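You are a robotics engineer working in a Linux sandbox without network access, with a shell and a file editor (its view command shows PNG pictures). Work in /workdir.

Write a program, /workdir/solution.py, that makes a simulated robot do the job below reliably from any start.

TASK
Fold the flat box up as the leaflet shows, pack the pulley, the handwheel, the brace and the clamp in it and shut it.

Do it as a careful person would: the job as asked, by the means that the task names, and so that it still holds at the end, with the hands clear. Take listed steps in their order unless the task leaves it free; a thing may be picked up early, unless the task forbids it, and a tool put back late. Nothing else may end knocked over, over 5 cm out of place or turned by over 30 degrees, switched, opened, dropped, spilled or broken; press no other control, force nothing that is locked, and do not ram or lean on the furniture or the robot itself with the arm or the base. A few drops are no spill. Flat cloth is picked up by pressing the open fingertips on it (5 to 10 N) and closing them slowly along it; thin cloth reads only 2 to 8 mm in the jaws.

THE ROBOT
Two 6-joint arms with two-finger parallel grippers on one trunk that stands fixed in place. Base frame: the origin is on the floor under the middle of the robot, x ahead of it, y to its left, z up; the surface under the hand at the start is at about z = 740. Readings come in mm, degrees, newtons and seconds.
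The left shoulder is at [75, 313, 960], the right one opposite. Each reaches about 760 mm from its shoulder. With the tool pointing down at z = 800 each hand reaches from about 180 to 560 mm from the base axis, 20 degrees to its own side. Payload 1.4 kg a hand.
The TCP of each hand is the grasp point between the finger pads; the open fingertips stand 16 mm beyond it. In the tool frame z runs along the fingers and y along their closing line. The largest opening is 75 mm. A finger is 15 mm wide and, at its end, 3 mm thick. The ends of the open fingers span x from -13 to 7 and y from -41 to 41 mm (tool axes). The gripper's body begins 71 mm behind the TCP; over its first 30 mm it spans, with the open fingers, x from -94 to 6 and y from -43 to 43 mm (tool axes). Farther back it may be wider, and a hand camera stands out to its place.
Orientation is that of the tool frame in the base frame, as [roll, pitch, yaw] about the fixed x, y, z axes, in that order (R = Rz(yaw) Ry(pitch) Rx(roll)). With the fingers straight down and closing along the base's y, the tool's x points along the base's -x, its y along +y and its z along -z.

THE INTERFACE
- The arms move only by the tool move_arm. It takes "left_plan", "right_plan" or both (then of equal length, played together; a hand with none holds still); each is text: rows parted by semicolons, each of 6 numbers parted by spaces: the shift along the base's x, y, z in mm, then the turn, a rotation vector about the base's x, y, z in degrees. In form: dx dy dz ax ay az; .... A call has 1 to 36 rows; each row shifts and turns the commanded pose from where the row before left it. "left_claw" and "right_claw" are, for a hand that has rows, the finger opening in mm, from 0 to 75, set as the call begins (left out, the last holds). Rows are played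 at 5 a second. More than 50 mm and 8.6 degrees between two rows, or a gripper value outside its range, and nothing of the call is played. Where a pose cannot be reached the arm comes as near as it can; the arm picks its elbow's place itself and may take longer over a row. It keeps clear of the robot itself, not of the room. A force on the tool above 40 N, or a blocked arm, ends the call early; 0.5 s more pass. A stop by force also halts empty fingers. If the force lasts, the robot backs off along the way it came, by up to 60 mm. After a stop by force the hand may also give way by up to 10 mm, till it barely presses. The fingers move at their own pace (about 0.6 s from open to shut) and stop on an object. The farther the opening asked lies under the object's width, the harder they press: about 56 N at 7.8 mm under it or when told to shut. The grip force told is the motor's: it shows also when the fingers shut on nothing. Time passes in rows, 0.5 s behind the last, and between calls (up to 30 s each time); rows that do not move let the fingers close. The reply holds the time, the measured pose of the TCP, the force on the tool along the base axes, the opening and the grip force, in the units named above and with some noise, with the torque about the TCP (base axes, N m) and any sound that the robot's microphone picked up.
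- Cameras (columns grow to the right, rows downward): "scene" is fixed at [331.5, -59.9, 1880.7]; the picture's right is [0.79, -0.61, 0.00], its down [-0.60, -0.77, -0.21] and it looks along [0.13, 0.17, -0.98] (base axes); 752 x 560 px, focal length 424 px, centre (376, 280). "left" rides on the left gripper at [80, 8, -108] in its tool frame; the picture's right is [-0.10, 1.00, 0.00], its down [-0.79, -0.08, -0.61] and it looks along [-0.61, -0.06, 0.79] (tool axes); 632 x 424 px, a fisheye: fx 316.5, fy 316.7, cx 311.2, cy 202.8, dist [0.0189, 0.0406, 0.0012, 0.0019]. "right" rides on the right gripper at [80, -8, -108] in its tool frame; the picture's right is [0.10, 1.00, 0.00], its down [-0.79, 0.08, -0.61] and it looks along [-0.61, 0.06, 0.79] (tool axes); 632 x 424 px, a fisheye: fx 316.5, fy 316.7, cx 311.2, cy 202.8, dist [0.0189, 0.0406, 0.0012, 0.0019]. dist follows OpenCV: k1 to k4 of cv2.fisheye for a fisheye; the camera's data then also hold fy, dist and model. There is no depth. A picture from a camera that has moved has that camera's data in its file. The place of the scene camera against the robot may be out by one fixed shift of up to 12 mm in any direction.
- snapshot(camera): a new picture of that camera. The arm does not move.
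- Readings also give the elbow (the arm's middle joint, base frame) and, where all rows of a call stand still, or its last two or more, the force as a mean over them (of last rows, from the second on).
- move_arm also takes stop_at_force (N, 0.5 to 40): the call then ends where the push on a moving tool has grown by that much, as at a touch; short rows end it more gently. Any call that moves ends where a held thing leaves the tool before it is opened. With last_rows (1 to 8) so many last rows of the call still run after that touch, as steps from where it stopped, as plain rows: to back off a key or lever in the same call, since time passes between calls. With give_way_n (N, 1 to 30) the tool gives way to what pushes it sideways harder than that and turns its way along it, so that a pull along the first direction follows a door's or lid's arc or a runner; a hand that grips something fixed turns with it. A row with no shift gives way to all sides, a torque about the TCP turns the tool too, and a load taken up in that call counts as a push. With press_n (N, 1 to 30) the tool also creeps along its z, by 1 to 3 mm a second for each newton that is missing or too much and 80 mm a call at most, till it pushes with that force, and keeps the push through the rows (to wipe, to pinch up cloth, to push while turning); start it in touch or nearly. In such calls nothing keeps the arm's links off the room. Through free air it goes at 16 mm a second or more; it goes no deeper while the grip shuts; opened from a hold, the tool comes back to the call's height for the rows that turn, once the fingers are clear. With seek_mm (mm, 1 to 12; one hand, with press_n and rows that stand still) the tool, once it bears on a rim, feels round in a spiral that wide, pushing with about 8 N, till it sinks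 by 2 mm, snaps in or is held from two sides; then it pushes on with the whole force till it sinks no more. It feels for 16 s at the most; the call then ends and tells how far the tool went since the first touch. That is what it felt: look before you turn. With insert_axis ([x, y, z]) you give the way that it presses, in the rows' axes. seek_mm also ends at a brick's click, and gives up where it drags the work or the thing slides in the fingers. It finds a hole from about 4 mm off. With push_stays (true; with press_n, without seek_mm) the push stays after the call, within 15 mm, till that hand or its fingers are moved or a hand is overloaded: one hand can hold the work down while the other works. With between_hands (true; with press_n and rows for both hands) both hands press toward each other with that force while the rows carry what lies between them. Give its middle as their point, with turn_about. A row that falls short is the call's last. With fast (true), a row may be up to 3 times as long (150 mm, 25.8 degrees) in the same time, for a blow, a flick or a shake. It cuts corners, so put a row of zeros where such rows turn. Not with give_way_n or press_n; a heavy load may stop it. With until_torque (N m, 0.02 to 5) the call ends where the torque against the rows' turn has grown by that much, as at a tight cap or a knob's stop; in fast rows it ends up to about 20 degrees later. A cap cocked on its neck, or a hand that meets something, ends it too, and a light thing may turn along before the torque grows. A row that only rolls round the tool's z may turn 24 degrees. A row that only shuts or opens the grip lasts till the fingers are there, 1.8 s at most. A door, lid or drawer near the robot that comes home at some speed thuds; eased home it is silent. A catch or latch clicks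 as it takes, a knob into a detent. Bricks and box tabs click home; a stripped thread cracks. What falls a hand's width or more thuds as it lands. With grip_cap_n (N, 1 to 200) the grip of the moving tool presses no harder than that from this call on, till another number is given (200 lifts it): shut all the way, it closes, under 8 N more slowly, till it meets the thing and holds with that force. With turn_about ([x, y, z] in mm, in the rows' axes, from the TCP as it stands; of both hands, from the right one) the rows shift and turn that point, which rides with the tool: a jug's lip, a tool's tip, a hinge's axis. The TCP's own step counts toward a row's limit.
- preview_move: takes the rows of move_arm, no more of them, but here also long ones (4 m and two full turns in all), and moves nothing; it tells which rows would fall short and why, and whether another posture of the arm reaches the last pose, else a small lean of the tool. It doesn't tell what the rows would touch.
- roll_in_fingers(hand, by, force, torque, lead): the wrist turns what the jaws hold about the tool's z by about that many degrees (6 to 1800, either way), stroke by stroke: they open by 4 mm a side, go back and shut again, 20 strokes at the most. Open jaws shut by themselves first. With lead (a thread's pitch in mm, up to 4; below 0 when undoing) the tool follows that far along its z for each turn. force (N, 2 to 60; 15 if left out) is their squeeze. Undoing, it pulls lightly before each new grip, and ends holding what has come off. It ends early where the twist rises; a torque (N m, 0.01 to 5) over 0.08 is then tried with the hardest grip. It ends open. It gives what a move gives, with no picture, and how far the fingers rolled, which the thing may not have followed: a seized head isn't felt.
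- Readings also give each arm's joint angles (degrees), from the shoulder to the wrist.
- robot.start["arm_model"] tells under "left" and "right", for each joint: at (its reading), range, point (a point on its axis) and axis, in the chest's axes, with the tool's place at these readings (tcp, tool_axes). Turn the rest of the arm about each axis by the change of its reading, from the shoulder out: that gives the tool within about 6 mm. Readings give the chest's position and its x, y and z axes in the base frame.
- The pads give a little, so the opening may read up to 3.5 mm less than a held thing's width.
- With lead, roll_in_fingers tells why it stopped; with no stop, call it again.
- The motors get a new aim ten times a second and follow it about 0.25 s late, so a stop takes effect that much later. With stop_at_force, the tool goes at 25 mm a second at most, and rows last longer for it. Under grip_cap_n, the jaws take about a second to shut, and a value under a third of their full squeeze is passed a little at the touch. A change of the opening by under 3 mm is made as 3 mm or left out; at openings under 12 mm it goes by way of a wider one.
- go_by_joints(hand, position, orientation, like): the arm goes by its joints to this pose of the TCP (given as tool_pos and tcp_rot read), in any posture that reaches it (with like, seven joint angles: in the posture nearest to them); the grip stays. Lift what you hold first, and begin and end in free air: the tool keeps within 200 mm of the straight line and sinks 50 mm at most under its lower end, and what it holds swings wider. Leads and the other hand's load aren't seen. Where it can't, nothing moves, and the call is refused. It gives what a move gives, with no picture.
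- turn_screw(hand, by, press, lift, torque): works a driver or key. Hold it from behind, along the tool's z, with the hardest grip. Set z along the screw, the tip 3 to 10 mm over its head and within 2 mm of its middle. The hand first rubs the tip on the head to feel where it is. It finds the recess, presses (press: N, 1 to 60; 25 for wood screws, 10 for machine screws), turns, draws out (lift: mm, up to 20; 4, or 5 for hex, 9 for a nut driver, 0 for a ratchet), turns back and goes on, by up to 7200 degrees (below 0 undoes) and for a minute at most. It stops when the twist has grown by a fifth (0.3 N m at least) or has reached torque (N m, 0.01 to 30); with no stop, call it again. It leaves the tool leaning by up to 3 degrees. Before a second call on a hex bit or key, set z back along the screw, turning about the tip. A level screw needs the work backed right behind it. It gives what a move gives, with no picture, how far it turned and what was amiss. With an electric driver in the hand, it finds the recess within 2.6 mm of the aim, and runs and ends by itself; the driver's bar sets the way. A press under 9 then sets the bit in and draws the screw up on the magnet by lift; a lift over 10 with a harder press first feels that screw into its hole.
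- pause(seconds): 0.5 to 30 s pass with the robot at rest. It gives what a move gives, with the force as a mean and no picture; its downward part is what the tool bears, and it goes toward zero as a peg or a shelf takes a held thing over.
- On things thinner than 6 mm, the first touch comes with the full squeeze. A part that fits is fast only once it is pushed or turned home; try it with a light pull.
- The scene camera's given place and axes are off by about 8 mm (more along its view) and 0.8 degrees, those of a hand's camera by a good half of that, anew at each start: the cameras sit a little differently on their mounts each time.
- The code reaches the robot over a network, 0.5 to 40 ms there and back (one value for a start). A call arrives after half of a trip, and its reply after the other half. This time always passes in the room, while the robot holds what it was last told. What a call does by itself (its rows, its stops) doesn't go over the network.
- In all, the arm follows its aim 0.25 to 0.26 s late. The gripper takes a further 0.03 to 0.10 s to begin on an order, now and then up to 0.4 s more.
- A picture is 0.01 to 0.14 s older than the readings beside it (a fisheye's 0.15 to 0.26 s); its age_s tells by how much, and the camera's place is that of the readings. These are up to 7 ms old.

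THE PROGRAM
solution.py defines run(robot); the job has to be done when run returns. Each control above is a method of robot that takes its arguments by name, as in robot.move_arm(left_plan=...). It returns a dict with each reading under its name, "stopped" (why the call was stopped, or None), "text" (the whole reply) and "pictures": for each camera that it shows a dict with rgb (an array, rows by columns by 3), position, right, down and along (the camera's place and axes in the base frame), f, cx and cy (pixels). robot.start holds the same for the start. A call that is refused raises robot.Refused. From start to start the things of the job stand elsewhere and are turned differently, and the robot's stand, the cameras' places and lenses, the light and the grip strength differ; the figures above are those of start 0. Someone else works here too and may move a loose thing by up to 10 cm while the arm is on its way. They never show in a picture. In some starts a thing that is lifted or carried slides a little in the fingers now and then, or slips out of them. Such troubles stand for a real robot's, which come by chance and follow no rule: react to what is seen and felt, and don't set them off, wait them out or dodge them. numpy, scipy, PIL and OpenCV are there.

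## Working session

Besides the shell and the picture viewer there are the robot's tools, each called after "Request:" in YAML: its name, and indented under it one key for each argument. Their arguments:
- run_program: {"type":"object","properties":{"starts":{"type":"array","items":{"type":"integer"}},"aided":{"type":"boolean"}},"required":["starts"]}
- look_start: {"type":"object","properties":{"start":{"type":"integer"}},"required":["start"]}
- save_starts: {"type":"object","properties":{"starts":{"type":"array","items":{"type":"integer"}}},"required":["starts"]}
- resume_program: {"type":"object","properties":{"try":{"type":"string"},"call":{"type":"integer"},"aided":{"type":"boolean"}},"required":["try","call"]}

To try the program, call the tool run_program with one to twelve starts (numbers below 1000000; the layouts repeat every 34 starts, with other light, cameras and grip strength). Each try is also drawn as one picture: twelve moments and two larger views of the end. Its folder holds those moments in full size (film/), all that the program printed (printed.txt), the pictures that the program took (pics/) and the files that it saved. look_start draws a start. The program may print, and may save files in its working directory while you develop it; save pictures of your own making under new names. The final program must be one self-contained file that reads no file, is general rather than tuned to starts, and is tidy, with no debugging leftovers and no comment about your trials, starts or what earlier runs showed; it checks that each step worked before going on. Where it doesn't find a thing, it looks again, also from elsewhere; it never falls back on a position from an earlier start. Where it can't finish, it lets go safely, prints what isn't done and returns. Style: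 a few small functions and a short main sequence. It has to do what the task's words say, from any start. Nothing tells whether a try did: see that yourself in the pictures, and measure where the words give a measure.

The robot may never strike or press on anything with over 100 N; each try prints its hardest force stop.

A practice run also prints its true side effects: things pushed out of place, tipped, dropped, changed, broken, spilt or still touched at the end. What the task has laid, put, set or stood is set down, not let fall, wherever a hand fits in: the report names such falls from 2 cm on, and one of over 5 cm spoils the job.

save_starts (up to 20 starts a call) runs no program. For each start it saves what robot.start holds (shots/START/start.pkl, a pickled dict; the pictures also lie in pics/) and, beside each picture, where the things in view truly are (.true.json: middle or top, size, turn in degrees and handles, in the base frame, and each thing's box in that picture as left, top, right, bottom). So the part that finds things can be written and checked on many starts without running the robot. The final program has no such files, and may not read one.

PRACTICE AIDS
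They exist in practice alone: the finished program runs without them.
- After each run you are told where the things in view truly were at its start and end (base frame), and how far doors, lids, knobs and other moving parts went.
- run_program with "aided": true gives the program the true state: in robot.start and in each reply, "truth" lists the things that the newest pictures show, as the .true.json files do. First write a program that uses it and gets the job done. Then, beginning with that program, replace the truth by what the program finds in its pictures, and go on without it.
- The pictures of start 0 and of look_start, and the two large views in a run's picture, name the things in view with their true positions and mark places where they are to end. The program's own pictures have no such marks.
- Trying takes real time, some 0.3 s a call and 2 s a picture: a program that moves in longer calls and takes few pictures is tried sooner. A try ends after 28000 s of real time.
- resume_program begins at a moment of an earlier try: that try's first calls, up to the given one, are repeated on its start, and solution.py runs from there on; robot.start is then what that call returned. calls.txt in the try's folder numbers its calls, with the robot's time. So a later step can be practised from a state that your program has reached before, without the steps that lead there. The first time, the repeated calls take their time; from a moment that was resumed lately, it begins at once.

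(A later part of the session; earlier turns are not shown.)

```bash
cd /workdir; cat src/f_survey.py src/g_crease.py dev/tail.py
```

```text
# ---------------------------------------------------------------- finding things and sliding the blank

MIDDLE = np.array([0, 70.0, 0])  # of the flat blank


def find_box(job):
    """Finds the box anew with the scene camera, and failing that with the right hand's."""
    for place in (None, (300, -150), (300, -350), (300, 50)):
        if place:
            job.fly('right', (np.array([*place, 950.0]), upright(0)), 75)
        pic = job.picture('right' if place else 'scene')
        job.belief.search([pic], range(0, 360, 3))
        if job.belief.fit(pic) > AGREES:
            return pic
    raise Failed('the box is not to be seen')


def calibrate(job, hand, target):
    """Shows a hand's camera the box from several sides, which tells the errors of arm and camera."""
    pics = []
    for turn, lean in ((0, 0), (-65, -18), (65, 18)):
        outward = job.outward(hand, target)
        way = np.degrees(np.arctan2(outward[1], outward[0]))
        job.hover(hand, job.view(hand, target, (way + turn, way + turn / 2), 150, lean), 75)
        pics.append(job.picture(hand))
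        job.belief.fit_fingertips(pics[-1], job.width(hand))
        need(job.belief.fit(pics[-1]) > AGREES, 'the box is not as expected')
        trace_look(job, hand)  # dev
    return pics


def find_parts(job):
    """Finds the four parts with the scene camera, and where they are hidden from it with the left hand's."""
    for place in (None, (300, 250), (300, 50), (420, 150)):
        if place:
            job.fly('left', (np.array([*place, 950.0]), upright(0)), 75)
        parts = parts_in(job.belief, job.picture('left' if place else 'scene'))
        if parts:
            return parts
    raise Failed('the parts are not to be seen')


def survey(job):
    job.home('right')
    job.home('left')
    pics = [find_box(job)]
    job.edge = front_edge(job.belief, pics[0])
    pics += calibrate(job, 'right', MIDDLE[:2])
    job.home('right')
    job.parts = find_parts(job)
    clutter = clutter_in(job.belief, pics, job.parts)
    job.room = 4 * (cv2.distanceTransform(1 - clutter, cv2.DIST_L2, 5) - cv2.distanceTransform(clutter, cv2.DIST_L2, 5))
    trace(job, 'edge', job.edge, 'parts', np.mean(list(job.parts.values()), 0))  # dev
    cv2.imwrite('map.png', np.maximum(job.belief.from_above(pics[0], pics[0].data['rgb'])[..., ::-1], 255 * clutter[..., None] * np.uint8([1, 0, 0]))[::-1, ::-1])  # dev


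def footprint(job, extra=()):
    """Points of the box that lie low, and extra ones, in the box frame."""
    points = (job.box.rims()[0][::3] - job.box.centre) @ job.box.R
    return np.array([*points[points[:, 2] < 25, :2], *extra])


def crowding(job, poses, points):
    """For poses (x, y, yaw) of the box, how far these points of it come into what else lies on the table."""
    spots = (poses[..., :1] + 1j * poses[..., 1:2]) + np.exp(1j * np.radians(poses[..., 2:])) * (points @ [1, 1j])
    room = map_coordinates(job.room, [spots.real / 4, (spots.imag + 800) / 4], order=1, mode='nearest')
    return (np.maximum(12 - room, 0) ** 2).sum(-1)


def free_place(job, x, y, least_x, extra=()):
    """The free pose, lid to the right, that is nearest to a wanted place."""
    x = max(x, least_x)
    poses = np.array(list(product(np.arange(max(x - 80, least_x), x + 41, 5), y + np.arange(-240, 121, 8), [180])))
    cost = 5 * crowding(job, poses, footprint(job, extra)) + (poses[:, 0] - x) ** 2 + (poses[:, 1] - y) ** 2 / 4
    return poses[cost.argmin()]


def spun(pose, pivot, angle):
    """A pose of the box after a turn about a point of it."""
    return pose + [*((rot(Z, pose[2]) - rot(Z, pose[2] + angle)) @ pivot)[:2], angle]


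def plan_turn(job, goal, turn):
    """The shift to make before a turn of the blank, and the pair of corners to turn it by."""
    here, points = job.belief.x[PLACE], footprint(job)

    def cost(option):
        shift, corners = option
        start, pivot = here + [*shift, 0], np.array([*np.mean(corners, 0), 0])
        poses = np.array([*np.linspace(here, start, 5)[1:], *(spun(start, pivot, k * turn) for k in (0.25, 0.5, 0.75, 1))])
        rest = np.array([*(goal - poses[-1])[:2], 0])
        if abs(wrap(goal[2] - poses[-1, 2])) < 10:
            poses = np.r_[poses, np.linspace(poses[-1], poses[-1] + rest, 5)]
        spot = start[:2] + (rot(Z, start[2]) @ pivot)[:2]
        middle = poses[:, 0] - MIDDLE[1] * np.sin(np.radians(poses[:, 2]))
        unfit = np.maximum([job.edge + 40 - spot[0], 270 - spot[0], job.edge + 55 - middle[3:].min(),
                            np.hypot(spot[0] - 60, spot[1] + 300) - 500], 0).sum()
        return crowding(job, poses, points).mean() + 200 * unfit + np.abs(shift).sum() + 150 * any(shift) + np.abs(rest).sum() / 2
    pairs = [((138 * end, 86 * half), (88 * end, 132 * half)) for end, half in product((1, -1), (1, -1))
             if job.box.fold['near side' if end > 0 else 'far side'] < 4]
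    need(pairs, 'no flat corner to turn the blank by')
    return min(product(product(range(-180, 121, 30), range(-200, 201, 40)), pairs), key=cost)


def press_and_carry(job, holds, shift, turn, force):
    """Presses the card down with both fingertips, at the best of some holds, and shifts or turns it with them."""
    def way(spot, along, flip, lean):
        touch = Plane(spot, along, flip, lean)(0, 3, 0)
        return [Touch(touch.point + k * shift, rot(Z, k * turn) @ touch.R) for k in np.linspace(0, 1, 5)]
    options = [(*hold, flip, lean) for lean, hold, flip in product((0, 15, -15, 28, -28), holds, (1, -1))]
    way = way(*job.choose('right', options, lambda *option: [touch.by(30 * Z) for touch in way(*option)[::2]], 12))
    job.approach('right', way[0].by(35 * Z), 66)
    job.move('right', [way[0], way[0].pushing(0, 0, -force)], step=8)
    pull = 0.8 * force * shift / max(np.linalg.norm(shift), 1)
    job.move('right', [touch.pushing(*(pull - force * Z)) for touch in way], step=14, turn=5)
    job.move('right', [way[-1].pushing(0, 0, -force), way[-1], way[-1].by(60 * Z)], step=15)
    job.belief.x[PLACE] = spun(job.belief.x[PLACE], way[0].point, turn) + job.box.R @ shift
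    job.belief.loosen(PLACE, [8, 8, 4])
    job.hover('right', job.view('right', (0, 40), range(0, 360, 45)))
    job.look('right')


def drag(job, shift):
    shift = job.box.R.T @ [*shift, 0]
    across = np.cross(Z, shift) / np.linalg.norm(shift)
    press_and_carry(job, [((0, 35), (rot(Z, angle) @ across)[:2]) for angle in (0, 30, -30, 60, -60)], shift, 0, 9)


def slide(job, goal):
    """Slides the blank on the table to a pose: turned by two corners of its panels, shifted by its middle."""
    for _ in range(12):
        miss = goal - job.belief.x[PLACE]
        turn = np.clip(1.1 * wrap(miss[2]), -65, 65)
        trace(job, 'slide', job.belief.x[PLACE], goal)  # dev
        if abs(turn) > 6:
            shift, (first, second) = plan_turn(job, goal, turn)
            if any(shift):
                drag(job, shift)
            along = np.subtract(second, first)
            press_and_carry(job, [(np.mean((first, second), 0), along / np.linalg.norm(along))], np.zeros(3), turn, 15)
        elif abs(miss[0]) > 12 or abs(miss[1]) > 20:
            drag(job, miss[:2])
        else:
            return
    raise Failed('the blank does not slide into place')


# ---------------------------------------------------------------- folding up the flat panels

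# name: where the right hand takes the hinge, the panel's length, where the left holds the blank, the angles wanted
CREASES = {
    'far side': ((-96.5, 50), 48.2, (30, -70), (80, 96)),
    'near side': ((96.5, 50), 48.2, (-30, -70), (80, 96)),
    'far wing': ((-93.5, 240), 38.3, (0, 70), (88, 108)),
    'near wing': ((93.5, 240), 38.3, (-20, 70), (88, 108)),
    'flap': ((0, 290), 39.2, (-20, 60), (48, 68)),
}


def pin(job, hand, x, y, force):
    """Presses the card down with both fingertips, the hand leaning to its own side; gives the touch."""
    def pressed(lean, heading):
        R = rot(Z, heading * SIDE[hand]) @ rot(X, lean * SIDE[hand]) @ upright(90 * SIDE[hand])
        return [Touch((x, y, 2.5), R, (0, 0, -force)), Touch((x, y, 70), R)]
    touch, above = pressed(*job.choose(hand, ((42, 0), (42, 15), (45, 25), (35, 0), (25, 0)), pressed))
    job.approach(hand, above, 30)
    need(job.move(hand, [touch.pushing(0, 0, 0), touch], step=10), 'the hand cannot hold the card down')
    return touch


def unpin(job, hand, touch):
    job.move(hand, [touch.pushing(0, 0, 0), Touch(touch.point - 40 * touch.R[:, 2] + 50 * Z, touch.R)], step=15)


def bite(job, at, length):
    """Lifts the edge of a flat panel with one finger while the other holds the card down; tells whether it did."""
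    def pinned(pitch, width, pull=-7):
        return at(inner, level, pitch, -width / 2, (pull, -18))
    gap, pitch, level = 3.5, -4, 3
    for _ in range(4):
        outer, inner = length + gap, length + gap - 75
        job.move('right', [at(outer, 15, pitch, 37.5), at(outer, 4, pitch, 37.5), at(outer, 0, pitch, 37.5, (0, -2))]
                 + [at(inner, 3, pitch, -37.5, (0, -force), 15.5) for force in (9, 16)], step=6)
        before = at.tip(job, 'right', 37.5)[0]
        job.move('right', [at(inner, 3, pitch, -width / 2, (-1, -16), width / 2 - 26) for width in np.linspace(75, 68, 9)],
                 55, cap=10)
        if job.grip('right') > 4:
            break
        stuck = before - at.tip(job, 'right', job.width('right') / 2)[0] < 8
        pitch, gap = (pitch + 1.2, gap - 1) if stuck else (pitch - 1, gap + 2)
        job.move('right', [at(inner, 3, -2, -30, (0, -6)), at(inner, 3, -2, -30), at(inner, 20, -2, -37.5)], 75, step=8)
    else:
        return False
    inner = at.tip(job, 'right', -job.width('right') / 2)[0] + 1
    for goal, squeeze in ((4, 5), (10, 8), (14, 5)):
        width = job.width('right')
        steps = [pinned(pitch + (goal - pitch) * k, width - k) for k in (0.25, 0.5, 0.75, 1)]
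        if not job.move('right', steps, width - squeeze, cap=15) or job.grip('right') < 2:
            return False
        pitch, level = goal, level - np.clip((21 + job.push('right')[2]) / 3, -2, 2)
    return True


def on_panel(at, length, angle, outward, width, force=(0, 0)):
    """The touch of the outer finger on the back of a panel that stands at this angle."""
    c, s = np.cos(np.radians(angle)), np.sin(np.radians(angle))
    pitch = np.interp(angle, [45, 90, 120], [-outward, -min(outward, 5), 0])
    if angle < 90:
        deep = np.interp(angle, [25, 45, 90], [3, 8, 11])
        return at(length * c + 1.5 + deep * np.tan(np.radians(pitch)), 1.5 + length * s - deep, pitch, width / 2, force)
    return at((length - 12) * c + 1.5 * s, 1.5 + (length - 12) * s - 1.5 * c, pitch, width / 2, force)


def crease(job, name):
    """Folds a flat panel so far over that it springs back to the angle wanted."""
    hinge, length, spot, (least, most) = CREASES[name]
    way, top = PANELS[name][2], min(10 + (least + most) / 2 / 0.62, 170)

    def reach(outward, lean, flip):
        at = Plane(hinge, way, flip, lean)
        return [at(length - 71, 3, 14, -33, (-7, -18)), at(length, 25, -outward, 33, (-7, 0)), at(-20, 15, 0, 33)]
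    leans = (0, 10, -10, 20, -20) if way[1] else -way[0] * np.array([10, 0, 20, -10])
    outward, lean, flip = job.choose('right', product((12, 8, 4, 0), leans, (1, -1)), reach, 4)
    at = Plane(hinge, way, flip, lean)
    for _ in range(5):
        angle = job.box.fold[name]
        if least <= angle <= most:
            return
        held = pin(job, 'left', *spot, 24)
        job.approach('right', at(length + 4, 25, -4, 37.5), 75)
        if bite(job, at, length):
            width = job.width('right')
            x, z = at.tip(job, 'right', width / 2)
            job.move('right', [at(x, z, 14, width / 2, (-8, -6), -width), at(x, z, 8, width / 2, (-7, 0)),
                               at(x - 1, z + 2, -outward, width / 2, (-7, 2))], width, step=4, turn=4)
            for part in ((35, 45), (60, 75), (90, 105), (120, 135), (150, 165, 172)):  # dev
                job.move('right', [on_panel(at, length, a, outward, width, (np.interp(a, [105, 170], [-7, 0]), np.interp(a, [45, 60, 105, 170], [2, 0, 0, -9]))) for a in np.unique(np.minimum(part, top))], step=4, turn=4)  # dev
                job.picture('scene'); trace(job, job.robot.changes(), job.robot.place())  # dev
                if part[-1] >= top: break  # dev
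            job.wait(5)
            job.move('right', [on_panel(at, length, a, outward, width) for a in np.linspace(top, least - 10, 5)], step=12)
            job.move('right', [on_panel(at, length, least - 10, outward, 75).by(50 * Z)], 75, step=15)
        else:
            job.move('right', [at(length - 71, 3, 0, -37.5), at(length - 71, 50, 0, -37.5)], 75)
        unpin(job, 'left', held)
        along = np.degrees(np.arctan2(way[1], way[0])) + np.array([90, -90])
        job.hover('right', job.view('right', np.subtract(hinge, 50 * np.array(way)), along))
        job.belief.loosen(PLACE, [3, 3, 1])
        job.look('right', {name: range(0, 125, 5)})
        trace(job, name, round(job.box.fold[name]), 'truly', job.robot.folds().get(name))  # dev
        if job.box.fold[name] > 20: return  # dev
    raise Failed(f'the {name} does not stay up')


# ================= development harness
import pickle, time
np.set_printoptions(precision=1, suppress=True, linewidth=200)
_LOG = open('log.txt', 'w'); _V = open('moves.txt', 'w')
TRUE = {'front': 'front wall', 'rim': 'wall top', 'inner': 'inner wall', 'back': 'back wall', 'lid': 'lid', 'flap': 'lid flap', 'near side': 'right side', 'far side': 'left side',
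        'near wing': 'right lid wing', 'far wing': 'left lid wing', 'near front ear': 'right front ear', 'far front ear': 'left front ear', 'near back ear': 'right back ear', 'far back ear': 'left back ear'}
class Spy:
    def __init__(s, robot): s.r = robot; s.start = robot.start; s.n = 0; s.T = {}; s.shown = {}; s.log = []; s.take(robot.start); s.Refused = robot.Refused
    def take(s, rep):
        new = {t['name']: t for t in rep.get('truth', [])}; s.T.update(new); s.t = rep.get('time_s', getattr(s, 't', 0))
        if 'flat box' in new: s.new = new
    def __getattr__(s, name):
        if name.startswith('_') or name == 'new': raise AttributeError(name)
        def call(**k):
            rep = getattr(s.r, name)(**k); s.n += 1; s.take(rep); return rep
        return call
    def folds(s): return {k: s.T['flat box ' + v]['now'] for k, v in TRUE.items() if 'flat box ' + v in s.T}
    def place(s):
        if not hasattr(s, 'new'): return np.zeros(3)
        b = s.new['flat box']; c = complex(*b['centre'][:2]); M = {'right side': 96.5, 'left side': -96.5, 'front wall': -84j, 'back wall': 84j}
        P = np.array([(v, complex(*s.new['flat box ' + n]['pivot'][:2])) for n, v in M.items() if 'flat box ' + n in s.new] + [(0, c)])
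        if len(P) < 4: return np.array([c.real, c.imag, b['yaw']])
        m = P.mean(0); e = np.sum((P[:, 1] - m[1]) * np.conj(P[:, 0] - m[0])); e /= abs(e); c = m[1] - e * m[0]
        return np.array([c.real, c.imag, np.degrees(np.angle(e))])
    def changes(s):
        ch = {k: round(v) for k, v in s.folds().items() if abs(v - s.shown.get(k, 0)) > 1.5}; s.shown.update(ch); return ch or ''
def trace(job, *a):
    for f in (_LOG, _V): print(job.robot.n, *a, file=f, flush=True)
def trace_move(job, ways):
    import sys
    f = sys._getframe(2)
    while f.f_code.co_name in ('move', 'fly', 'hover', 'home', 'play', 'approach'): f = f.f_back
    extra = [l.strip()[:110] for l in job.now['text'].split('\n') if 'reach' in l or 'heard' in l]; ch = job.robot.changes()
    for h in ways:
        q, qa = ik(h, *job.reading(h))[0], ik(h, *job.aim[h])[0]
        job.robot.log.append((job.robot.n, f.f_code.co_name, h, q, qa, job.now[h + '_contact_force'], job.tip(h)))
        print(job.robot.n, f.f_code.co_name, h[0], job.tip(h).round().astype(int), 'F', job.push(h).round().astype(int), 'w', job.width(h), 'g', round(job.grip(h)), (job.now['stopped'] or '')[:70], extra or '', ch, file=_V, flush=True)
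    if job.now['stopped'] or any('reach' in e for e in extra): print(job.robot.n, f.f_code.co_name, 'STOP', (job.now['stopped'] or '')[:70], extra or '', file=_LOG, flush=True)
def trace_look(job, what):
    e = job.belief.x[:3] - job.robot.place(); e[2] = wrap(e[2]); F = job.robot.folds()
    print(job.robot.n, 'look', what, job.belief.x[:3], 'err', e, {k: (round(v), round(F[k])) for k, v in job.box.fold.items() if k in F and abs(v - F[k]) > 3} or '', file=_V, flush=True)
def checkpoint(job, name):
    spy = job.robot
    pickle.dump(({k: v for k, v in job.__dict__.items() if k not in ('robot', 'now', 'belief')}, {k: v for k, v in job.now.items() if k != 'pictures'}, {k: v for k, v in job.belief.__dict__.items() if k != 'made'}, spy.n, spy.T, spy.shown), open('cp_%s.pkl' % name.replace(' ', '_'), 'wb'))
    pickle.dump(spy.log, open('log.pkl', 'wb'))
    trace(job, '== %s t=%.0f' % (name, spy.t), spy.place(), {k: round(v) for k, v in spy.folds().items() if abs(v) > 3})
def begin(robot, run=None, name=None):
    spy = Spy(robot)
    if run is None: return Job(spy)
    job = Job.__new__(Job); d, now, b, spy.n, T, spy.shown = pickle.load(open('/workdir/runs/%s/cp_%s.pkl' % (run, name.replace(' ', '_')), 'rb'))
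    job.__dict__.update(d); job.robot, job.now, job.belief = spy, now, Belief(); job.belief.__dict__.update(b); spy.T = {**T, **spy.T}
    return job
def trace_choice(job, hand, best):
    import sys
    name = sys._getframe(2).f_code.co_name
    if name not in ('view', 'press_and_carry') or best[0] < 5: print(job.robot.n, 'choose', name, hand[0], [np.round(v).astype(int).tolist() for v in best[1]], round(best[0]), file=_V, flush=True)
def guarded(job, *steps):
    try:
        for name, step in steps: step(); checkpoint(job, name)
    except Failed as e: trace(job, 'FAILED', e); checkpoint(job, 'failed')
```

```bash
cd /workdir; cat dev/f2.py; cat dev/lib3.py; echo ------; cat dev/lib4.py | tail -150
```

```text
def run(robot):
    job = begin(robot, '078_start0', 'survey')
    guarded(job, ('A', lambda: (slide(job, free_place(job, 335, -200, job.edge + 60)), job.home('right'), calibrate(job, 'left', (0, -80)))),
      ('far side', lambda: crease(job, 'far side')), ('far wing', lambda: crease(job, 'far wing')))
def pin(d, h, P, yaw, F=18, w=60, tmin=0):
    for t in range(tmin, 50, 5):
        R = tool(yaw, t)
        if margin(h, [at(h, P, R, -F * Z), at(h, P + 60 * Z, R)]) > 12: break
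    transit(d, h, at(h, P + 25 * Z, R), w)
    mv(d, h, [at(h, P, R)] + [at(h, P, R, -F * k / 3 * Z) for k in (1, 2, 3)], step=8, tag='pin')
    return lambda: mv(d, h, [at(h, P, R), at(h, P + 70 * Z, R)], step=15, tag='unpin up ')
def ear(d, h, sx, sy, r=41, z=27, top=144):
    B = Box(d); u = sx * B.R[:, 0]; v = sy * B.R[:, 1]; sg = sx * sy; best = None
    for side in (86,):
        T = rot(np.cross(u, Z), side - 90); H = B(sx * 96.5, sy * 81, 1.5); n = T @ Z
        for k in (90, -90):
            for t0, lam in [(a, b) for a in (0, 15, 30) for b in (0, 10, -10, 20, -20)]:
                def P(th, zz=z, t=None, T=T, H=H, n=n, k=k, lam=lam): return at(h, H + zz * n + r * rot(n, sg * th) @ v, rot(n, sg * (th if t is None else t)) @ T @ rot(u, lam) @ tool(B.yaw + k))
                Q = [ik(h, *P(th, zz, max(th, t0))) for th, zz in [(0, 75)] + [(t, z) for t in range(0, top + 1, 36)]]
                m = min(q[1] for q in Q); sc = min(m, 4) - t0 / 30 - abs(lam) / 20
                if best is None or sc > best[0]: best = (sc, m, lam, t0, P)
    _, m, side, t0, P = best; say('ear', sx, sy, 'lam', side, 't0', t0, 'margin', round(m))
    out = 5 * u; sh = lambda p, o: (p[0] + o, p[1])
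    transit(d, h, sh(P(0, 70, t0), out), 60)
    mv(d, h, [sh(P(0, z, t0), out), P(0, z, t0)], step=14, tag=' up ')
    mv(d, h, [P(t0, z, t0)], 0, hold=3, tag=' up ')
    mv(d, h, [P(t) for t in np.linspace(t0, top, 17)[1:]], hold=1, tag='twist'); wait(d)
    mv(d, h, [P(t) for t in np.linspace(top, 80, 8)[1:]], tag=' up ')
    mv(d, h, [P(80), P(80, 80)], 30, step=15, tag=' up ')
def flip(R, h):
    return max((R, R @ rot(Z, 180)), key=lambda R: R[0, 0] * -1 + (1 if h == 'left' else -1) * R[1, 0])
def hold_side(d, B, h, sx, y, lean):
    R = rot(B.R[:, 0], lean) @ flip(tool(B.yaw + 90), h)
    G = lambda dz=0, F=(0, 0, 0), dx=0: at(h, B(sx * (96.5 + dx), y, 19 + dz), R, B.R @ F)
    transit(d, h, G(60, dx=12), 60); mv(d, h, [G(0, dx=12), G()], step=14, tag='down'); mv(d, h, [G()], 0, hold=3, tag='grip')
    return G
def wait(d, t=10): d.note(d.r.pause(seconds=t))
def turn(d, h, hx, hy, ang, th0, top, r=33):
    B = Box(d); u = rot(Z, ang) @ B.R[:, 0]; v = np.cross(Z, u); H = B(hx, hy, 1.5); best = None
    for k in (90, -90):
        for lam in (0, 10, -10, 20, -20, 30, -30):
            R0 = rot(u, lam) @ tool(B.yaw + ang + k)
            def P(th, r=r, phi=None, fz=0, R0=R0): return at(h, H + r * rot(v, -th) @ u, rot(v, -(th - 90 if phi is None else phi)) @ R0, -fz * Z)
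            m = margin(h, [P(80, 90, -3), P(80), P(top)]); sc = min(m, 4) - abs(lam) / 20
            if best is None or sc > best[0]: best = (sc, m, lam, P)
    _, m, lam, P = best; say('turn', hx, hy, 'lam', lam, 'margin', round(m))
    transit(d, h, P((th0 + 90) / 2, 90, -3), 60); mv(d, h, [P(th0, r, -3)], step=14, tag=' up '); mv(d, h, [P(82, r, -5)], 0, hold=3, tag=' up ')
    mv(d, h, [P(t, r, None, 2) for t in np.linspace(90, top, 8)], hold=1, tag='turn'); wait(d)
    e = .64 * (top - 10)
    mv(d, h, [P(t) for t in np.linspace(top, max(e, 85), 6)], tag=' up '); mv(d, h, [P(e, r, -3), P(e, 100, -3)], 30, step=15, tag=' up ')
def roll(d, h='left'):
    B = look(d); G = hold_side(d, B, 'right', 1, 50, -30)
    def P(y, z, lean, w=0, fy=0, fz=0, x=0):
        R = rot(B.R[:, 0], lean) @ flip(tool(B.yaw), h); s = np.sign(R[:, 1] @ B.R[:, 1])
        return at(h, B(x, y, z), R, B.R @ [0, fy, fz], y=s * w / 2)
    transit(d, h, P(-205, 30, 50), 0)
    mv(d, 'right', [G(35)], step=12, tag=' up ')
    mv(d, h, [P(-205, 6, 55), P(-160, 6, 55)], step=12, tag=' up ')
    mv(d, 'right', [G(0), G(0, (0, -3, -16))], step=12, tag=' up '); B = look(d)
    mv(d, h, [P(-130, 9, 55, 0, 3, 1)], step=10, tag='wedge')
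    arc = lambda t, r=44: P(-84 - r * np.cos(t) - 5 * np.sin(t), 1.5 + r * np.sin(t) - 3 * np.cos(t), 55 - 5 * t, 0, 7 * np.sin(t), 4 * np.cos(t))
    mv(d, h, [arc(t) for t in np.radians([15, 30, 45, 60, 75, 90])], step=10, hold=1, tag='sweep'); wait(d); B = look(d)
    def top(wall, a, r, lean, w, f, fy=0):
        wall, a = np.radians([wall, a]); n = np.array([np.sin(a), np.cos(a)])
        q = np.array([-84 - 48.5 * np.cos(wall) - r * np.cos(a), 4 + 48.5 * np.sin(wall) + r * np.sin(a)]) - 3 * n
        return P(*q, lean, w, f * n[0] + fy, f * n[1])
    mv(d, h, [P(-104, 50, 50, 0, 2), top(65, 70, 42, 50, 0, 1)], step=10, tag='slide')
    mv(d, h, [top(70, 75, 42, 45, 62, 1)], 62, hold=1, tag='open')
    mv(d, h, [top(90, 95, 42, 45, 62, 4), top(90, 120, 41, 42, 62, 6), top(88, 145, 39, 38, 62, 6)], step=8, tag='top')
    mv(d, h, [top(82, 160, 38, 34, 62, 6), top(78, 177, 37, 28, 52, 6)], 52, step=8, tag='over')
    mv(d, h, [top(78, 200, 36, 18, 42, 7, 2)], 42, step=8, tag='down')
    mv(d, h, [top(80, 225, 35, 10, 33, 7, 5)], 33, step=8, tag='down'); d.snap('right')
    if d.last['left_contact_force'][2] < 25:
        mv(d, h, [P(-66, 22, 3, 22, 2, -4)], 22, step=8, tag='close')
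        mv(d, h, [P(-76, 20, 0, 10, 0, -4)], 0, step=8, hold=3, tag='pinch'); d.snap('right'); d.snap('left'); say(angles(d))
        mv(d, h, [P(-61, 20, 0, 40)], 40, hold=3, tag='open');
    mv(d, h, [P(-61, 90, 0, 40)], tag='up'); home(d, h); mv(d, 'right', [G(0), G(80)], 40, tag=' up '); home(d, 'right'); look(d); say(angles(d))
------
    mv(d, 'left', [Q(-50, 135, 28, 75), Q(-47, 99, 28, 75, 0, -1.5)], 75, step=10, tag='take')
    mv(d, h, [P(*o, 60, 80, 50), P(*o, 110, 70, 50), P(*o, 105, 38, 50)], step=14, tag='round'); B = look(d); say(folds(d))
    need(folds(d)['lid'] > 60, 'lid'); mv(d, h, [P(*o, 90, 38, 50, -1)], step=8, tag='rear')
    for y, z, lean, f in ((-40, 93, 8, 0), (-20, 84, 5, 1), (-8, 80, 5, 4), (4, 76, 5, 7)):
        d.path({'left': [Q(y, z, lean, 75, f, -2)], h: [P(*o, 88, 38, 50, -max(f, 1))]}, step=6, hold=1, tag='die')
    d.snap('scene'); B = look(d); say(folds(d))
    need(folds(d)['flap'] > 93, 'flap'); mv(d, 'left', [Q(2, 68, 3, 75, 7, -3), Q(0, 60, 2, 75, 6, -5)], step=4, hold=1, tag='tuck')
    d.path({'left': [Q(-25, 62, 0, 75, -1, -4)], h: [P(*o, 88, 38, 50, -1)]}, step=6, tag='out')
    mv(d, 'left', [Q(-30, 50, 0, 75, 0, -8), Q(-30, 47, 0, 75, 0, -12)], step=4, hold=1, tag='home!'); wait(d); look(d); say(folds(d))
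    mv(d, 'left', [Q(-30, 52, 0, 75), Q(-30, 110, 0, 75)], step=8, tag='off'); mv(d, h, [P(*o, 120, 45, 50), P(*o, 140, 120, 40)], step=12, tag='off')
    home(d, 'left'); home(d, h); look(d); say(folds(d)); wait(d, 30); d.snap('scene'); say(folds(d))
class Fail(Exception): pass
def need(ok, what):
    if not ok: say('FAIL', what); raise Fail(what)
def stand_lid(d, h='right', x=0):
    B = look(d); up = pin_floor(d, B, y=-22, lean=45); B = look(d)
    def P(k, t, y, z, lean, fy=0, fz=0): return at(h, B(x, y, z), rot(B.R[:, 1], t) @ rot(B.R[:, 0], -lean) @ tool(B.yaw + k), B.R @ [0, fy, fz])
    o = best_of(h, [(k, t) for t in (0, 10, 20, 30) for k in (0, 180)], lambda *o: [P(*o, 350, 60, 50), P(*o, 330, 6, 55), P(*o, *lidpt(75, 10, 105), 55), P(*o, *lidpt(90, 20, 38), 58)])
    transit(d, h, P(*o, 350, 60, 50), 0); mv(d, h, [P(*o, 335, 7, 55), P(*o, 302, 7, 55), P(*o, 300, 7, 55, -2)], step=14, tag='under')
    mv(d, h, [P(*o, *lidpt(a, b, s), 55, -f) for a, b, s, f in ((8, 0, 163, 2), (18, 0, 158, 2), (30, 2, 145, 2), (45, 4, 132, 1))], step=10, tag='rise')
    mv(d, h, [P(*o, *lidpt(a, b, s), 55, -f) for a, b, s, f in ((60, 7, 120, 1), (75, 10, 105, 2), (85, 15, 75, 3), (90, 20, 55, 4), (90, 35, 55, 5))], step=10, hold=1, tag='slide'); wait(d)
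    mv(d, h, [P(*o, *lidpt(a, b, s), 55) for a, b, s in ((80, 12, 70), (65, 8, 110), (52, 6, 135))] + [P(*o, 290, 140, 50)], step=14, tag='back'); up(); home(d, 'left'); home(d, h); look(d); say(folds(d))
def shut(d, h='right', x=0):
    B = look(d); A = folds(d); a0, b0 = A['back'], A['lid']
    def Q(y, z, lean, w=0, fy=0, fz=0):
        R = rot(B.R[:, 0], lean) @ flip(tool(B.yaw), 'left'); s = np.sign(R[:, 1] @ B.R[:, 1])
        return at('left', B(0, y, z), R, B.R @ [0, fy, fz], y=s * w / 2)
    transit(d, 'left', Q(-45, 70, 42), 0); mv(d, 'left', [Q(-10, 15, 42), Q(-8, 3, 42), Q(-8, 3, 42, 0, 0, -7), Q(-8, 3, 42, 0, 0, -14)], step=10, tag='pin')
    def P(k, t, y, z, lean, fy=0, fz=0): return at(h, B(x, y, z), rot(B.R[:, 1], t) @ rot(B.R[:, 0], -lean) @ tool(B.yaw + k), B.R @ [0, fy, fz])
    y0, z0 = lidpt(a0, b0, 135)
    o = best_of(h, [(k, t) for t in (0, 10, 20, 30) for k in (0, 180)], lambda *o: [P(*o, y0 + 70, z0 + 20, 55), P(*o, *lidpt(75, 10, 105), 55), P(*o, *lidpt(90, 20, 38), 58), P(*o, *lidpt(90, 90, 60), 30)])
    transit(d, h, P(*o, y0 + 70, z0 + 20, 55), 0); mv(d, h, [P(*o, y0 + 20, z0, 55)], step=14, tag='behind')
    mv(d, h, [P(*o, *lidpt(a, b, s), 55, -f) for a, b, s, f in ((a0, b0, 135, 0), (60, 10, 120, 1), (75, 12, 100, 2), (85, 15, 70, 3), (90, 20, 48, 4), (90, 30, 42, 5))], step=10, hold=1, tag='slide'); B = look(d); need(folds(d)['back'] > 80, 'back')
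    mv(d, h, [P(*o, *lidpt(90, b, 42), lean, fy, fz) for b, lean, fy, fz in ((35, 55, -5, -3), (45, 52, -5, -4), (52, 50, -3, -5))], step=4, hold=1, tag='fold'); d.snap('scene'); say(folds(d)); d.snap('left')
    d.path({'left': [Q(-8, 3, 42), Q(-30, 30, 42), Q(-85, 75, 45), Q(-135, 90, 45)], h: [P(*o, *lidpt(90, 54, 42), 50, -1, -5)]}, step=14, tag='leave'); B = look(d); say(folds(d))
    mv(d, h, [P(*o, *lidpt(88, b, 42), 50, 0, -5) for b in (60, 70)], step=4, hold=1, tag='fold')
    B = look(d); say(folds(d))
    mv(d, 'left', [Q(-135, 120, 40), Q(-100, 150, 30)], step=20, tag=' up ')
    mv(d, 'left', [Q(-50, 135, 28, 75), Q(-47, 99, 28, 75, 0, -1.5)], 75, step=10, tag='take')
    mv(d, h, [P(*o, 60, 80, 50), P(*o, 110, 70, 50), P(*o, 105, 38, 50)], step=14, tag='round'); B = look(d); say(folds(d))
    need(folds(d)['lid'] > 60, 'lid'); mv(d, h, [P(*o, 90, 38, 50, -1)], step=8, tag='rear')
    for y, z, lean, f in ((-40, 93, 8, 0), (-20, 84, 5, 1), (-8, 80, 5, 4), (4, 76, 5, 7)):
        d.path({'left': [Q(y, z, lean, 75, f, -2)], h: [P(*o, 88, 38, 50, -max(f, 1))]}, step=6, hold=1, tag='die')
    d.snap('scene'); B = look(d); say(folds(d))
    need(folds(d)['flap'] > 93, 'flap'); mv(d, 'left', [Q(2, 68, 3, 75, 7, -3), Q(0, 60, 2, 75, 6, -5)], step=4, hold=1, tag='tuck')
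    d.path({'left': [Q(-25, 62, 0, 75, -1, -4)], h: [P(*o, 88, 38, 50, -1)]}, step=6, tag='out')
    mv(d, 'left', [Q(-30, 50, 0, 75, 0, -8), Q(-30, 47, 0, 75, 0, -12)], step=4, hold=1, tag='home!'); wait(d); look(d); say(folds(d))
    mv(d, 'left', [Q(-30, 52, 0, 75), Q(-30, 110, 0, 75)], step=8, tag='off'); mv(d, h, [P(*o, 120, 45, 50), P(*o, 140, 120, 40)], step=12, tag='off')
    home(d, 'left'); home(d, h); look(d); say(folds(d)); wait(d, 30); d.snap('scene'); say(folds(d))
def shut(d, h='right', x=0):
    B = look(d); A = folds(d); a0, b0 = A['back'], A['lid']
    def Q(y, z, lean, w=0, fy=0, fz=0):
        R = rot(B.R[:, 0], lean) @ flip(tool(B.yaw), 'left'); s = np.sign(R[:, 1] @ B.R[:, 1])
        return at('left', B(0, y, z), R, B.R @ [0, fy, fz], y=-s * w / 2)
    transit(d, 'left', Q(-45, 70, 36), 0); mv(d, 'left', [Q(-5, 15, 36), Q(-3, 3, 36), Q(-3, 3, 36, 0, 0, -6), Q(-3, 3, 36, 0, 0, -12)], step=10, tag='pin')
    def P(k, t, y, z, lean, fy=0, fz=0):
        R = rot(B.R[:, 1], t) @ rot(B.R[:, 0], -lean) @ tool(B.yaw + k); s = np.sign(R[:, 1] @ B.R[:, 1])
        return at(h, B(x, y, z), R, B.R @ [0, fy, fz], y=-s * 37.5)
    y0, z0 = lidpt(a0, b0, 135)
    o = best_of(h, [(k, t) for t in (0, 10, 20, 30) for k in (0, 180)], lambda *o: [P(*o, y0 + 60, z0 + 10, 50), P(*o, *lidpt(75, 10, 105), 50), P(*o, *lidpt(90, 20, 48), 50), P(*o, *lidpt(90, 70, 50), 45)])
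    transit(d, h, P(*o, y0 + 60, z0 + 10, 50), 75); mv(d, h, [P(*o, y0 + 20, z0, 50)], step=14, tag='behind')
    mv(d, h, [P(*o, *lidpt(a, b, s), 50, -f) for a, b, s, f in ((a0, b0, 135, 0), (60, 10, 120, 1), (75, 12, 100, 2), (85, 15, 70, 3), (90, 20, 52, 4), (90, 30, 50, 4))], step=10, hold=1, tag='slide'); B = look(d); need(folds(d)['back'] > 80, 'back')
    mv(d, h, [P(*o, *lidpt(90, b, 50), lean, fy, fz) for b, lean, fy, fz in ((35, 50, -4, -2), (45, 48, -3, -3), (52, 46, -2, -4))], step=4, hold=1, tag='fold'); d.snap('scene'); say(folds(d))
    d.path({'left': [Q(-3, 3, 36), Q(-25, 33, 36), Q(-75, 75, 40), Q(-135, 90, 40)], h: [P(*o, *lidpt(90, 54, 50), 45, -1, -4)]}, step=14, tag='leave'); B = look(d); say(folds(d))
    mv(d, h, [P(*o, *lidpt(90, 66, 52), 43, 0, -4)], step=4, hold=1, tag='fold')
    B = look(d); say(folds(d)); w = 32
    mv(d, 'left', [Q(-135, 125, 35, w), Q(-95, 125, 35, w)], w, step=20, tag=' up ')
    mv(d, 'left', [Q(-95, 87, 35, w, 0, -1)], step=8, hold=1, tag='take'); d.snap('left')
    for y, z, f in ((-82, 83, 2), (-72, 79, 4), (-66, 77, 5)):
        d.path({'left': [Q(y, z, 35, w, f, -1)], h: [P(*o, *lidpt(90, 66, 52), 43, -f, -2)]}, step=6, hold=1, tag='die')
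    B = look(d); say(folds(d))
    need(folds(d)['flap'] > 95, 'flap')
    d.path({'left': [Q(-67, 65, 35, w, 4, -2), Q(-68, 52, 35, w, 4, -3), Q(-70, 49, 35, w, 3, -6)], h: [P(*o, *lidpt(90, 80, 52), 38, -4, -3)]}, step=4, hold=1, tag='tuck'); d.snap('scene'); say(folds(d))
    mv(d, h, [P(*o, *lidpt(90, 86, 52), 34, -2, -10)], step=4, hold=1, tag='press')
    d.path({'left': [Q(-90, 70, 35, w), Q(-110, 95, 35, w)], h: [P(*o, *lidpt(90, 88, 52), 34, 0, -12)]}, step=6, tag='out'); B = look(d); say(folds(d))
    mv(d, 'left', [Q(-60, 85, 30), Q(-58, 53, 30), Q(-58, 51, 30, 0, 0, -12)], 0, step=8, hold=1, tag='home!'); wait(d); look(d); say(folds(d))
    mv(d, h, [P(*o, 33, 60, 34), P(*o, 80, 120, 40)], step=12, tag='off'); mv(d, 'left', [Q(-58, 55, 30), Q(-90, 110, 30)], step=8, tag='off')
    home(d, 'left'); home(d, h); look(d); say(folds(d)); wait(d, 30); d.snap('scene'); say(folds(d))
def pin1(d, h, x, y, lean=45, F=24):
    B = Box(d); R = rot(B.R[:, 0], lean) @ flip(tool(B.yaw), h); P = lambda z, f=0: at(h, B(x, y, z), R, -f * Z)
    transit(d, h, P(75), 0); mv(d, h, [P(10), P(3)] + [P(3, F * k / 3) for k in (1, 2, 3)], step=10, tag='pin')
    return lambda: mv(d, h, [P(3), P(80)], step=15, tag=' up ')
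def crease(d, hx, hy, ang, L, name, lean, h='right', lam=15, H0=7, hold=0):
    B = Box(d); u = rot(Z, ang) @ B.R[:, 0]; H = B(hx, hy, 1.5); v = np.cross(Z, u)
    def P(k, lean, lam, th, f=0, out=0, dz=0, fz=0):
        R0 = rot(B.R[:, 0], -lean) @ tool(B.yaw + ang + k); s = np.sign(R0[:, 1] @ u); t = np.radians(th)
        phi = np.interp(th, [0, 45, 90, 120], [-lam, -lam, -5, 0]); R = rot(v, -phi) @ R0
        r = L - np.interp(th, [0, 20, 60, 90, 180], [0, 0, 4, 11, 13]); e = np.cos(t) * u + np.sin(t) * Z
        p = H + r * e + 1.5 * (np.sin(t) * u - np.cos(t) * Z) + out * u + dz * Z
        if th < 90: p = H + L * e + 1.5 * u + (np.interp(th, [0, 30, 90], [1.5, 4, 11])) * R[:, 2] + out * u + dz * Z
        return at(h, p, R, -f * u + fz * Z, y=s * 25)
    o = best_of(h, [(k, lean, m) for m in (lam, 10, 5, 0) for k in (90, -90)], lambda *o: [P(*o, 0, 0, 10, 30), P(*o, 0), P(*o, 120, 5)])
    transit(d, h, P(*o, 0, 0, 10, 25), 50); mv(d, h, [P(*o, 0, 0, 10, 3), P(*o, 0, 0, 10, 0, -4)], step=8, tag='down')
    mv(d, h, [P(*o, 0, 3, 0, 0, -3), P(*o, 0, H0 + 2, 0, 0, -2)], step=8, hold=1, tag='load')
    for ths in ((5, 10), (20, 30), (45, 60), (75, 90, 105)): mv(d, h, [P(*o, t, H0, fz=2 * (t < 50)) for t in ths], step=4, turn=4, tag='push'); d.snap('scene'); say('   ', folds(d).get(name), Box(d).c[:2], round(Box(d).yaw, 1))
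    need(folds(d)[name] > 50, name)
    mv(d, h, [P(*o, t, f, fz=fz) for t, f, fz in ((120, H0 - 1, -2), (135, H0 - 2, -4), (150, 3, -6), (165, 1, -8), (172, 0, -12))], step=4, turn=4, tag='over'); d.snap('scene'); say('   ', folds(d).get(name))
    if hold: wait(d, hold)
    mv(d, h, [P(*o, 150), P(*o, 120), P(*o, 90), P(*o, 70), P(*o, 70, 0, 0, 45)], step=12, tag='off'); d.snap('scene'); say('   ', folds(d).get(name))
def crease(d, hx, hy, ang, L, name, lean, h='right', lam=12, H0=7, hold=0, F=18):
    B = Box(d); u = rot(Z, ang) @ B.R[:, 0]; H = B(hx, hy, 0); v = np.cross(Z, u); yaw = B.yaw + ang
    def pose(x, z, phi, y, fx=0, fz=0, yf=None):
        R = rot(v, -phi) @ R0; F = fx * u + fz * Z
        return cmd_of(h, tip(H + x * u + (z - .5) * Z + .11 * F, R, s * y), R, F, (0, s * (y if yf is None else yf), 16))
    opts = []
    for m in (lam, 8, 4, 0):
        for k in (90, -90):
            R0 = rot(B.R[:, 0], -lean) @ tool(yaw + k); s = np.sign(R0[:, 1] @ u); a = L - 71
            g = margin(h, [pose(a, 15, -5, -37.5), pose(a, 3, 22, -30, -2, -F), pose(L, 20, -m, 30, -5), pose(-30, 10, 0, 30)])
            opts.append((min(g, 5) + m / 100, g, m, R0, s))
    _, g, lam, R0, s = max(opts, key=lambda o: o[0]); say(name, 'margin', round(g), 'lam', lam)
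    W = lambda: d.last[h + '_gripper_width']; G = lambda: d.last[h + '_grip_force']
    def finger(y):
        p, R = true_of(h, *d.pose(h)); q = p + R @ [0, s * y * W() / 2, 16] - H; return np.array([q @ u, q[2]])
    def go(poses, claw=None, **k):
        Dev.show = lambda *a: None; mv(d, h, poses, claw, **k); Dev.show = show
        if d.last['stopped']: say(d.n, d.last['stopped'][:70])
    def st(): d.snap('scene'); return '%s w%.0f g%.0f fz%.0f th%.0f |' % (finger(1).round(), W(), G(), d.last[h + '_contact_force'][2], folds(d).get(name, -9))
    def pinned(phi, w, fx=-7): return pose(a, z, phi, -w / 2, fx, -F)
    def level(): return z - np.clip((F + 3 - d.last[h + '_contact_force'][2]) / 3, -2, 2)
    gap, phi, z = 3.5, -4, 3
    transit(d, h, pose(L + gap, 20, phi, 37.5), 75)
    for attempt in range(5):
        x = L + gap; a = x - 75
        go([pose(x, 15, phi, 37.5), pose(x, 4, phi, 37.5), pose(x, 0, phi, 37.5, 0, -2)] + [pose(a, 3, phi, -37.5, 0, -f, -22) for f in (9, 16)], step=6); b0 = finger(1)[0]
        go([pose(a, 3, phi, -(75 - j) / 2, -1, -16, -26) for j in np.linspace(0, 7, 9)], 55, grip_cap_n=10); say('  pinch', st())
        if G() > 4: break
        if b0 - finger(1)[0] < 8: phi += 1.2; gap -= 1
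        else: phi -= 1; gap += 2
        go([pose(a, 3, -2, -30, 0, -6), pose(a, 3, -2, -30), pose(a, 20, -2, -37.5)], 75, grip_cap_n=200, step=8)
    a = finger(-1)[0] + 1; out = []
    def step(p, dw, claw, cap, fx, n=4):
        nonlocal phi, z
        w = W(); go([pinned(phi + (p - phi) * j, w - dw * j, fx) for j in np.linspace(0, 1, n + 1)[1:]], np.clip(w - claw, 0, 75), grip_cap_n=cap); phi = p; z = level(); out.append(st())
    for k, p in enumerate((4, 10, 14)):
        step(p, 1, (5, 8)[k % 2], 15, -7)
        if G() < 2 or d.last['stopped']: break
    say('  lift', *out); out = []; w = W(); x0, z0 = finger(1)
    go([pose(x0, z0, 14, w / 2, -H0 - 1, -6, -w / 2), pose(x0, z0, 8, w / 2, -H0, 0), pose(x0 - 1, z0 + 2, -lam, w / 2, -H0, 2)], w, step=4, turn=4); out.append(st()); w = W()
    def P(th, f=0, fz=0, up=0):
        t = np.radians(th); phi = np.interp(th, [0, 45, 90, 120], [-lam, -lam, -min(lam, 5), 0]); r = L - np.interp(th, [25, 45, 90, 180], [0, 4, 11, 13])
        if th < 90: x, z = L * np.cos(t) + 1.5, 1.5 + L * np.sin(t) - np.interp(th, [25, 45, 90], [3, 8, 11]); x -= np.tan(np.radians(-phi)) * 8
        else: x, z = r * np.cos(t) + 1.5 * np.sin(t), 1.5 + r * np.sin(t) - 1.5 * np.cos(t)
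        return pose(x, z + up, phi, w / 2, -f, fz)
    for ths in ((35, 45), (60, 75), (90, 105)): go([P(t, H0, 2 * (t < 50)) for t in ths], step=4, turn=4); out.append(st())
    say('  push', *out, Box(d).c[:2], Box(d).yaw); out = []
    need(folds(d)[name] > 50, name)
    for seg in (((120, H0 - 1, -2), (135, H0 - 2, -4)), ((150, 3, -6), (165, 1, -8), (172, 0, -12))): go([P(*a) for a in seg], step=4, turn=4); out.append(st())
    if hold: wait(d, hold)
    go([P(150), P(120), P(90), P(70), P(70, up=45)], step=12); out.append(st()); say('  over', *out, Box(d).c[:2], Box(d).yaw)
```

```bash
cd /workdir; cat dev/lib0.py | head -120; ls runs | tail -5; cat runs/080_start0/log.txt
```

```text
import numpy as np, cv2, pickle, time
_LOG = open('log.txt', 'w') if __name__ != '__main__' else None
def say(*a): print(*a, file=_LOG, flush=True)
from scipy.spatial.transform import Rotation as Rot
np.set_printoptions(precision=1, suppress=True, linewidth=200)
HANDS = ('left', 'right')
def rot(axis, deg):
    a = np.asarray(axis, float); return Rot.from_rotvec(a / np.linalg.norm(a) * np.radians(deg)).as_matrix()
def rpy(v): return Rot.from_euler('xyz', v, degrees=True).as_matrix()
def rvec(R): return np.degrees(Rot.from_matrix(R).as_rotvec())
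X, Y, Z = np.eye(3)
DOWN = np.diag([-1., 1., -1.])
def tool(yaw=0, tilt=0, roll=0):
    return rot(Z, yaw) @ rot(Y, -tilt) @ DOWN @ rot(Z, roll)
class Dev:
    def __init__(s, robot):
        s.r = robot; s.last = robot.start; s.n = 0; s.log = []
        s.cmd = {h: s.pose(h) for h in HANDS} if 'left_tool_pos' in s.last else {}
    def pose(s, h): return np.array(s.last[h + '_tool_pos'], float), rpy(s.last[h + '_tcp_rot'])
    def note(s, rep, tag=''):
        s.last = {**s.last, **rep}; s.n += 1; s.log.append((tag, {k: v for k, v in rep.items() if k != 'pictures'}, s.n, dict(s.cmd)))
    def resume(s, run, n):
        L = pickle.load(open('/workdir/runs/%s/log.pkl' % run, 'rb')); s.n = n
        for e in L:
            if e[2] <= n: s.cmd = dict(e[3]); s.last = {**s.last, **e[1]}; s.log.append(e)
    def show(s, h, tag=''):
        p, R = s.pose(h); c, C = s.cmd[h]
        say(s.n, tag, h[0], 'e', (p - c).round().astype(int), 'F', np.round(s.last[h + '_contact_force']).astype(int), 'w', s.last[h + '_gripper_width'], 'g', s.last[h + '_grip_force'], s.last['stopped'] or '', [l for l in s.last['text'].split('\n') if 'reach' in l or 'sound' in l or 'heard' in l] or '', angles(s) if 'truth' in s.last else '')
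    def path(s, ways, step=40, turn=8, hold=0, tag='', **kw):
        """ways: hand -> list of (p,R)"""
        K = max(len(w) for w in ways.values())
        rows = {h: [] for h in ways}
        for k in range(K):
            seg = {}
            for h, w in ways.items():
                p, R = w[min(k, len(w) - 1)]; p0, R0 = s.cmd[h]
                p = p0 if p is None else np.asarray(p, float); R = R0 if R is None else R
                seg[h] = np.r_[p - p0, rvec(R @ R0.T)]; s.cmd[h] = (p, R)
            n = max(1, *[int(np.ceil(max(np.linalg.norm(d[:3]) / step, np.linalg.norm(d[3:]) / turn) - 1e-6)) for d in seg.values()])
            for h in ways: rows[h] += [seg[h] / n] * n
        for h in ways: rows[h] += [np.zeros(6)] * hold
        N = len(rows[h])
        for i in range(0, N, 36):
            a = {h + '_plan': '; '.join(' '.join('%.3f' % v for v in r) for r in rows[h][i:i + 36]) for h in ways}
            rep = s.r.move_arm(**a, **kw); s.note(rep, tag)
            if rep['stopped'] or 'out of reach' in rep['text']:
                for h in ways: s.show(h, tag + ' STOP')
                for h in ways: s.cmd[h] = s.pose(h)
                return rep
        for h in ways: s.show(h, tag)
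        return rep
    def go(s, h, p=None, R=None, claw=None, **kw):
        if claw is not None: kw[h + '_claw'] = claw
        return s.path({h: [(p, R)]}, **kw)
    def by(s, h, d, **kw): return s.go(h, s.cmd[h][0] + np.asarray(d, float), **kw)
    def snap(s, cam, tag=''):
        rep = s.r.snapshot(camera=cam); s.note(rep, 'snap ' + cam + ' ' + tag); return rep
    def save(s): pickle.dump(s.log, open('log.pkl', 'wb'))
def ik(h, p, R):
    """joint angles (6) and smallest margin to limits"""
    m = 1 if h == 'left' else -1
    W = np.asarray(p, float) - R @ [44, 0, 166.3] - [60, 300 * m, 960]
    a = np.arctan2(W[1], W[0]); L = rot(Z, -np.degrees(a)) @ R
    z = L[:, 2]; s5 = np.arcsin(np.clip(z[1], -1, 1)); t = np.arctan2(z[0], -z[2])
    r = np.hypot(W[0], W[1]) - 20 - 74 * np.sin(t); zz = W[2] + 74 * np.cos(t)
    l1, l2 = 264., np.hypot(245, 60); D = np.hypot(r, zz)
    c = (D * D - l1 * l1 - l2 * l2) / (2 * l1 * l2)
    e = np.arccos(np.clip(c, -1, 1))
    q2 = np.arctan2(r, zz) - np.arctan2(l2 * np.sin(e), l1 + l2 * np.cos(e))
    q3 = e + np.arctan2(60, 245); q4 = np.pi - t - q2 - q3
    B = (rot(Y, -np.degrees(t)) @ rot(X, np.degrees(s5)) @ DOWN).T @ L
    q6 = np.arctan2(B[1, 0], B[0, 0])
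    q = np.degrees([-m * a, q2, q3, q4, np.pi / 2 + m * s5, -m * q6])
    lo = np.array([-148, -88, 16, -88, 2, -118]); hi = np.array([173, 118, 175, 88, 178, 118])
    return q, min(np.min(q - lo), np.min(hi - q), (l1 + l2 - D) * (1 if c > 1 else 10))
def things(d): return {t['name']: t for t in d.last['truth']}
def angles(d): return {n[9:]: t['now'] for n, t in things(d).items() if 'now' in t and abs(t['now']) > 1.5}
class Box:
    def __init__(s, d):
        T = things(d); b = T['flat box']; s.c = np.array([*b['centre'][:2], 740.]); s.yaw = b['yaw']
        M = {'right side': (96.5, 0), 'left side': (-96.5, 0), 'front wall': (0, -84), 'back wall': (0, 84)}
        P = [(complex(*v), complex(*T['flat box ' + n]['pivot'][:2])) for n, v in M.items() if 'flat box ' + n in T] + [(0, complex(*s.c[:2]))]
        if len(P) > 3:
            P = np.array(P); m = P.mean(0); e = np.sum((P[:, 1] - m[1]) * np.conj(P[:, 0] - m[0])); e /= abs(e); c = m[1] - e * m[0]
            s.yaw = np.degrees(np.angle(e)); s.c = np.array([c.real, c.imag, 740.])
        s.R = rot(Z, s.yaw)
    def __call__(s, x, y, z): return s.c + s.R @ [x, y, z]
def tip(p, R, y=0): return np.asarray(p, float) - R @ [0, y, 16]
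077_start5
077_start6
078_start0
079_start0
080_start0
11 slide [ 522.6 -168.8  137.4] [ 333. -200.  180.]
18 slide [ 414.2 -212.   181.2] [ 333. -200.  180.]
22 press_and_carry STOP stopped in row 11 (right hand): the force on the tool passed its limit 
25 slide [ 345.8 -205.5  180.8] [ 333. -200.  180.]
32 slide [ 327.5 -201.   180.6] [ 333. -200.  180.]
39 == A t=84 [ 325.9 -199.1 -179.2] {}
52  [ 324.2 -204.6  179.2]
54  [ 324.2 -204.8  179.2]
56  [ 324.2 -204.8  179.2]
58  [ 324.2 -204.8  179.2]
60  [ 324.2 -204.8  179.2]
66 far side 5 truly 6.8
79  [ 326.2 -211.8  178.6]
81  [ 325.4 -212.   178.3]
83  [ 325.4 -212.   178.3]
85  [ 325.4 -212.   178.3]
87  [ 325.4 -212.   178.3]
93 far side 82 truly 81.5
93 == far side t=190 [ 325.4 -212.7  178.3] {'far side': 82}
94 pin STOP  ['left hand out of reach, approached as far as the arm can: row 16 (row 16: the arm would meet the other arm; sh']
95 pin STOP  ['left hand out of reach, approached as far as the arm can: row 3 (row 3: the arm would meet the other arm; shor']
95 FAILED the left hand does not get through
95 == failed t=196 [ 325.4 -212.6  178.4] {'far side': 82}
```

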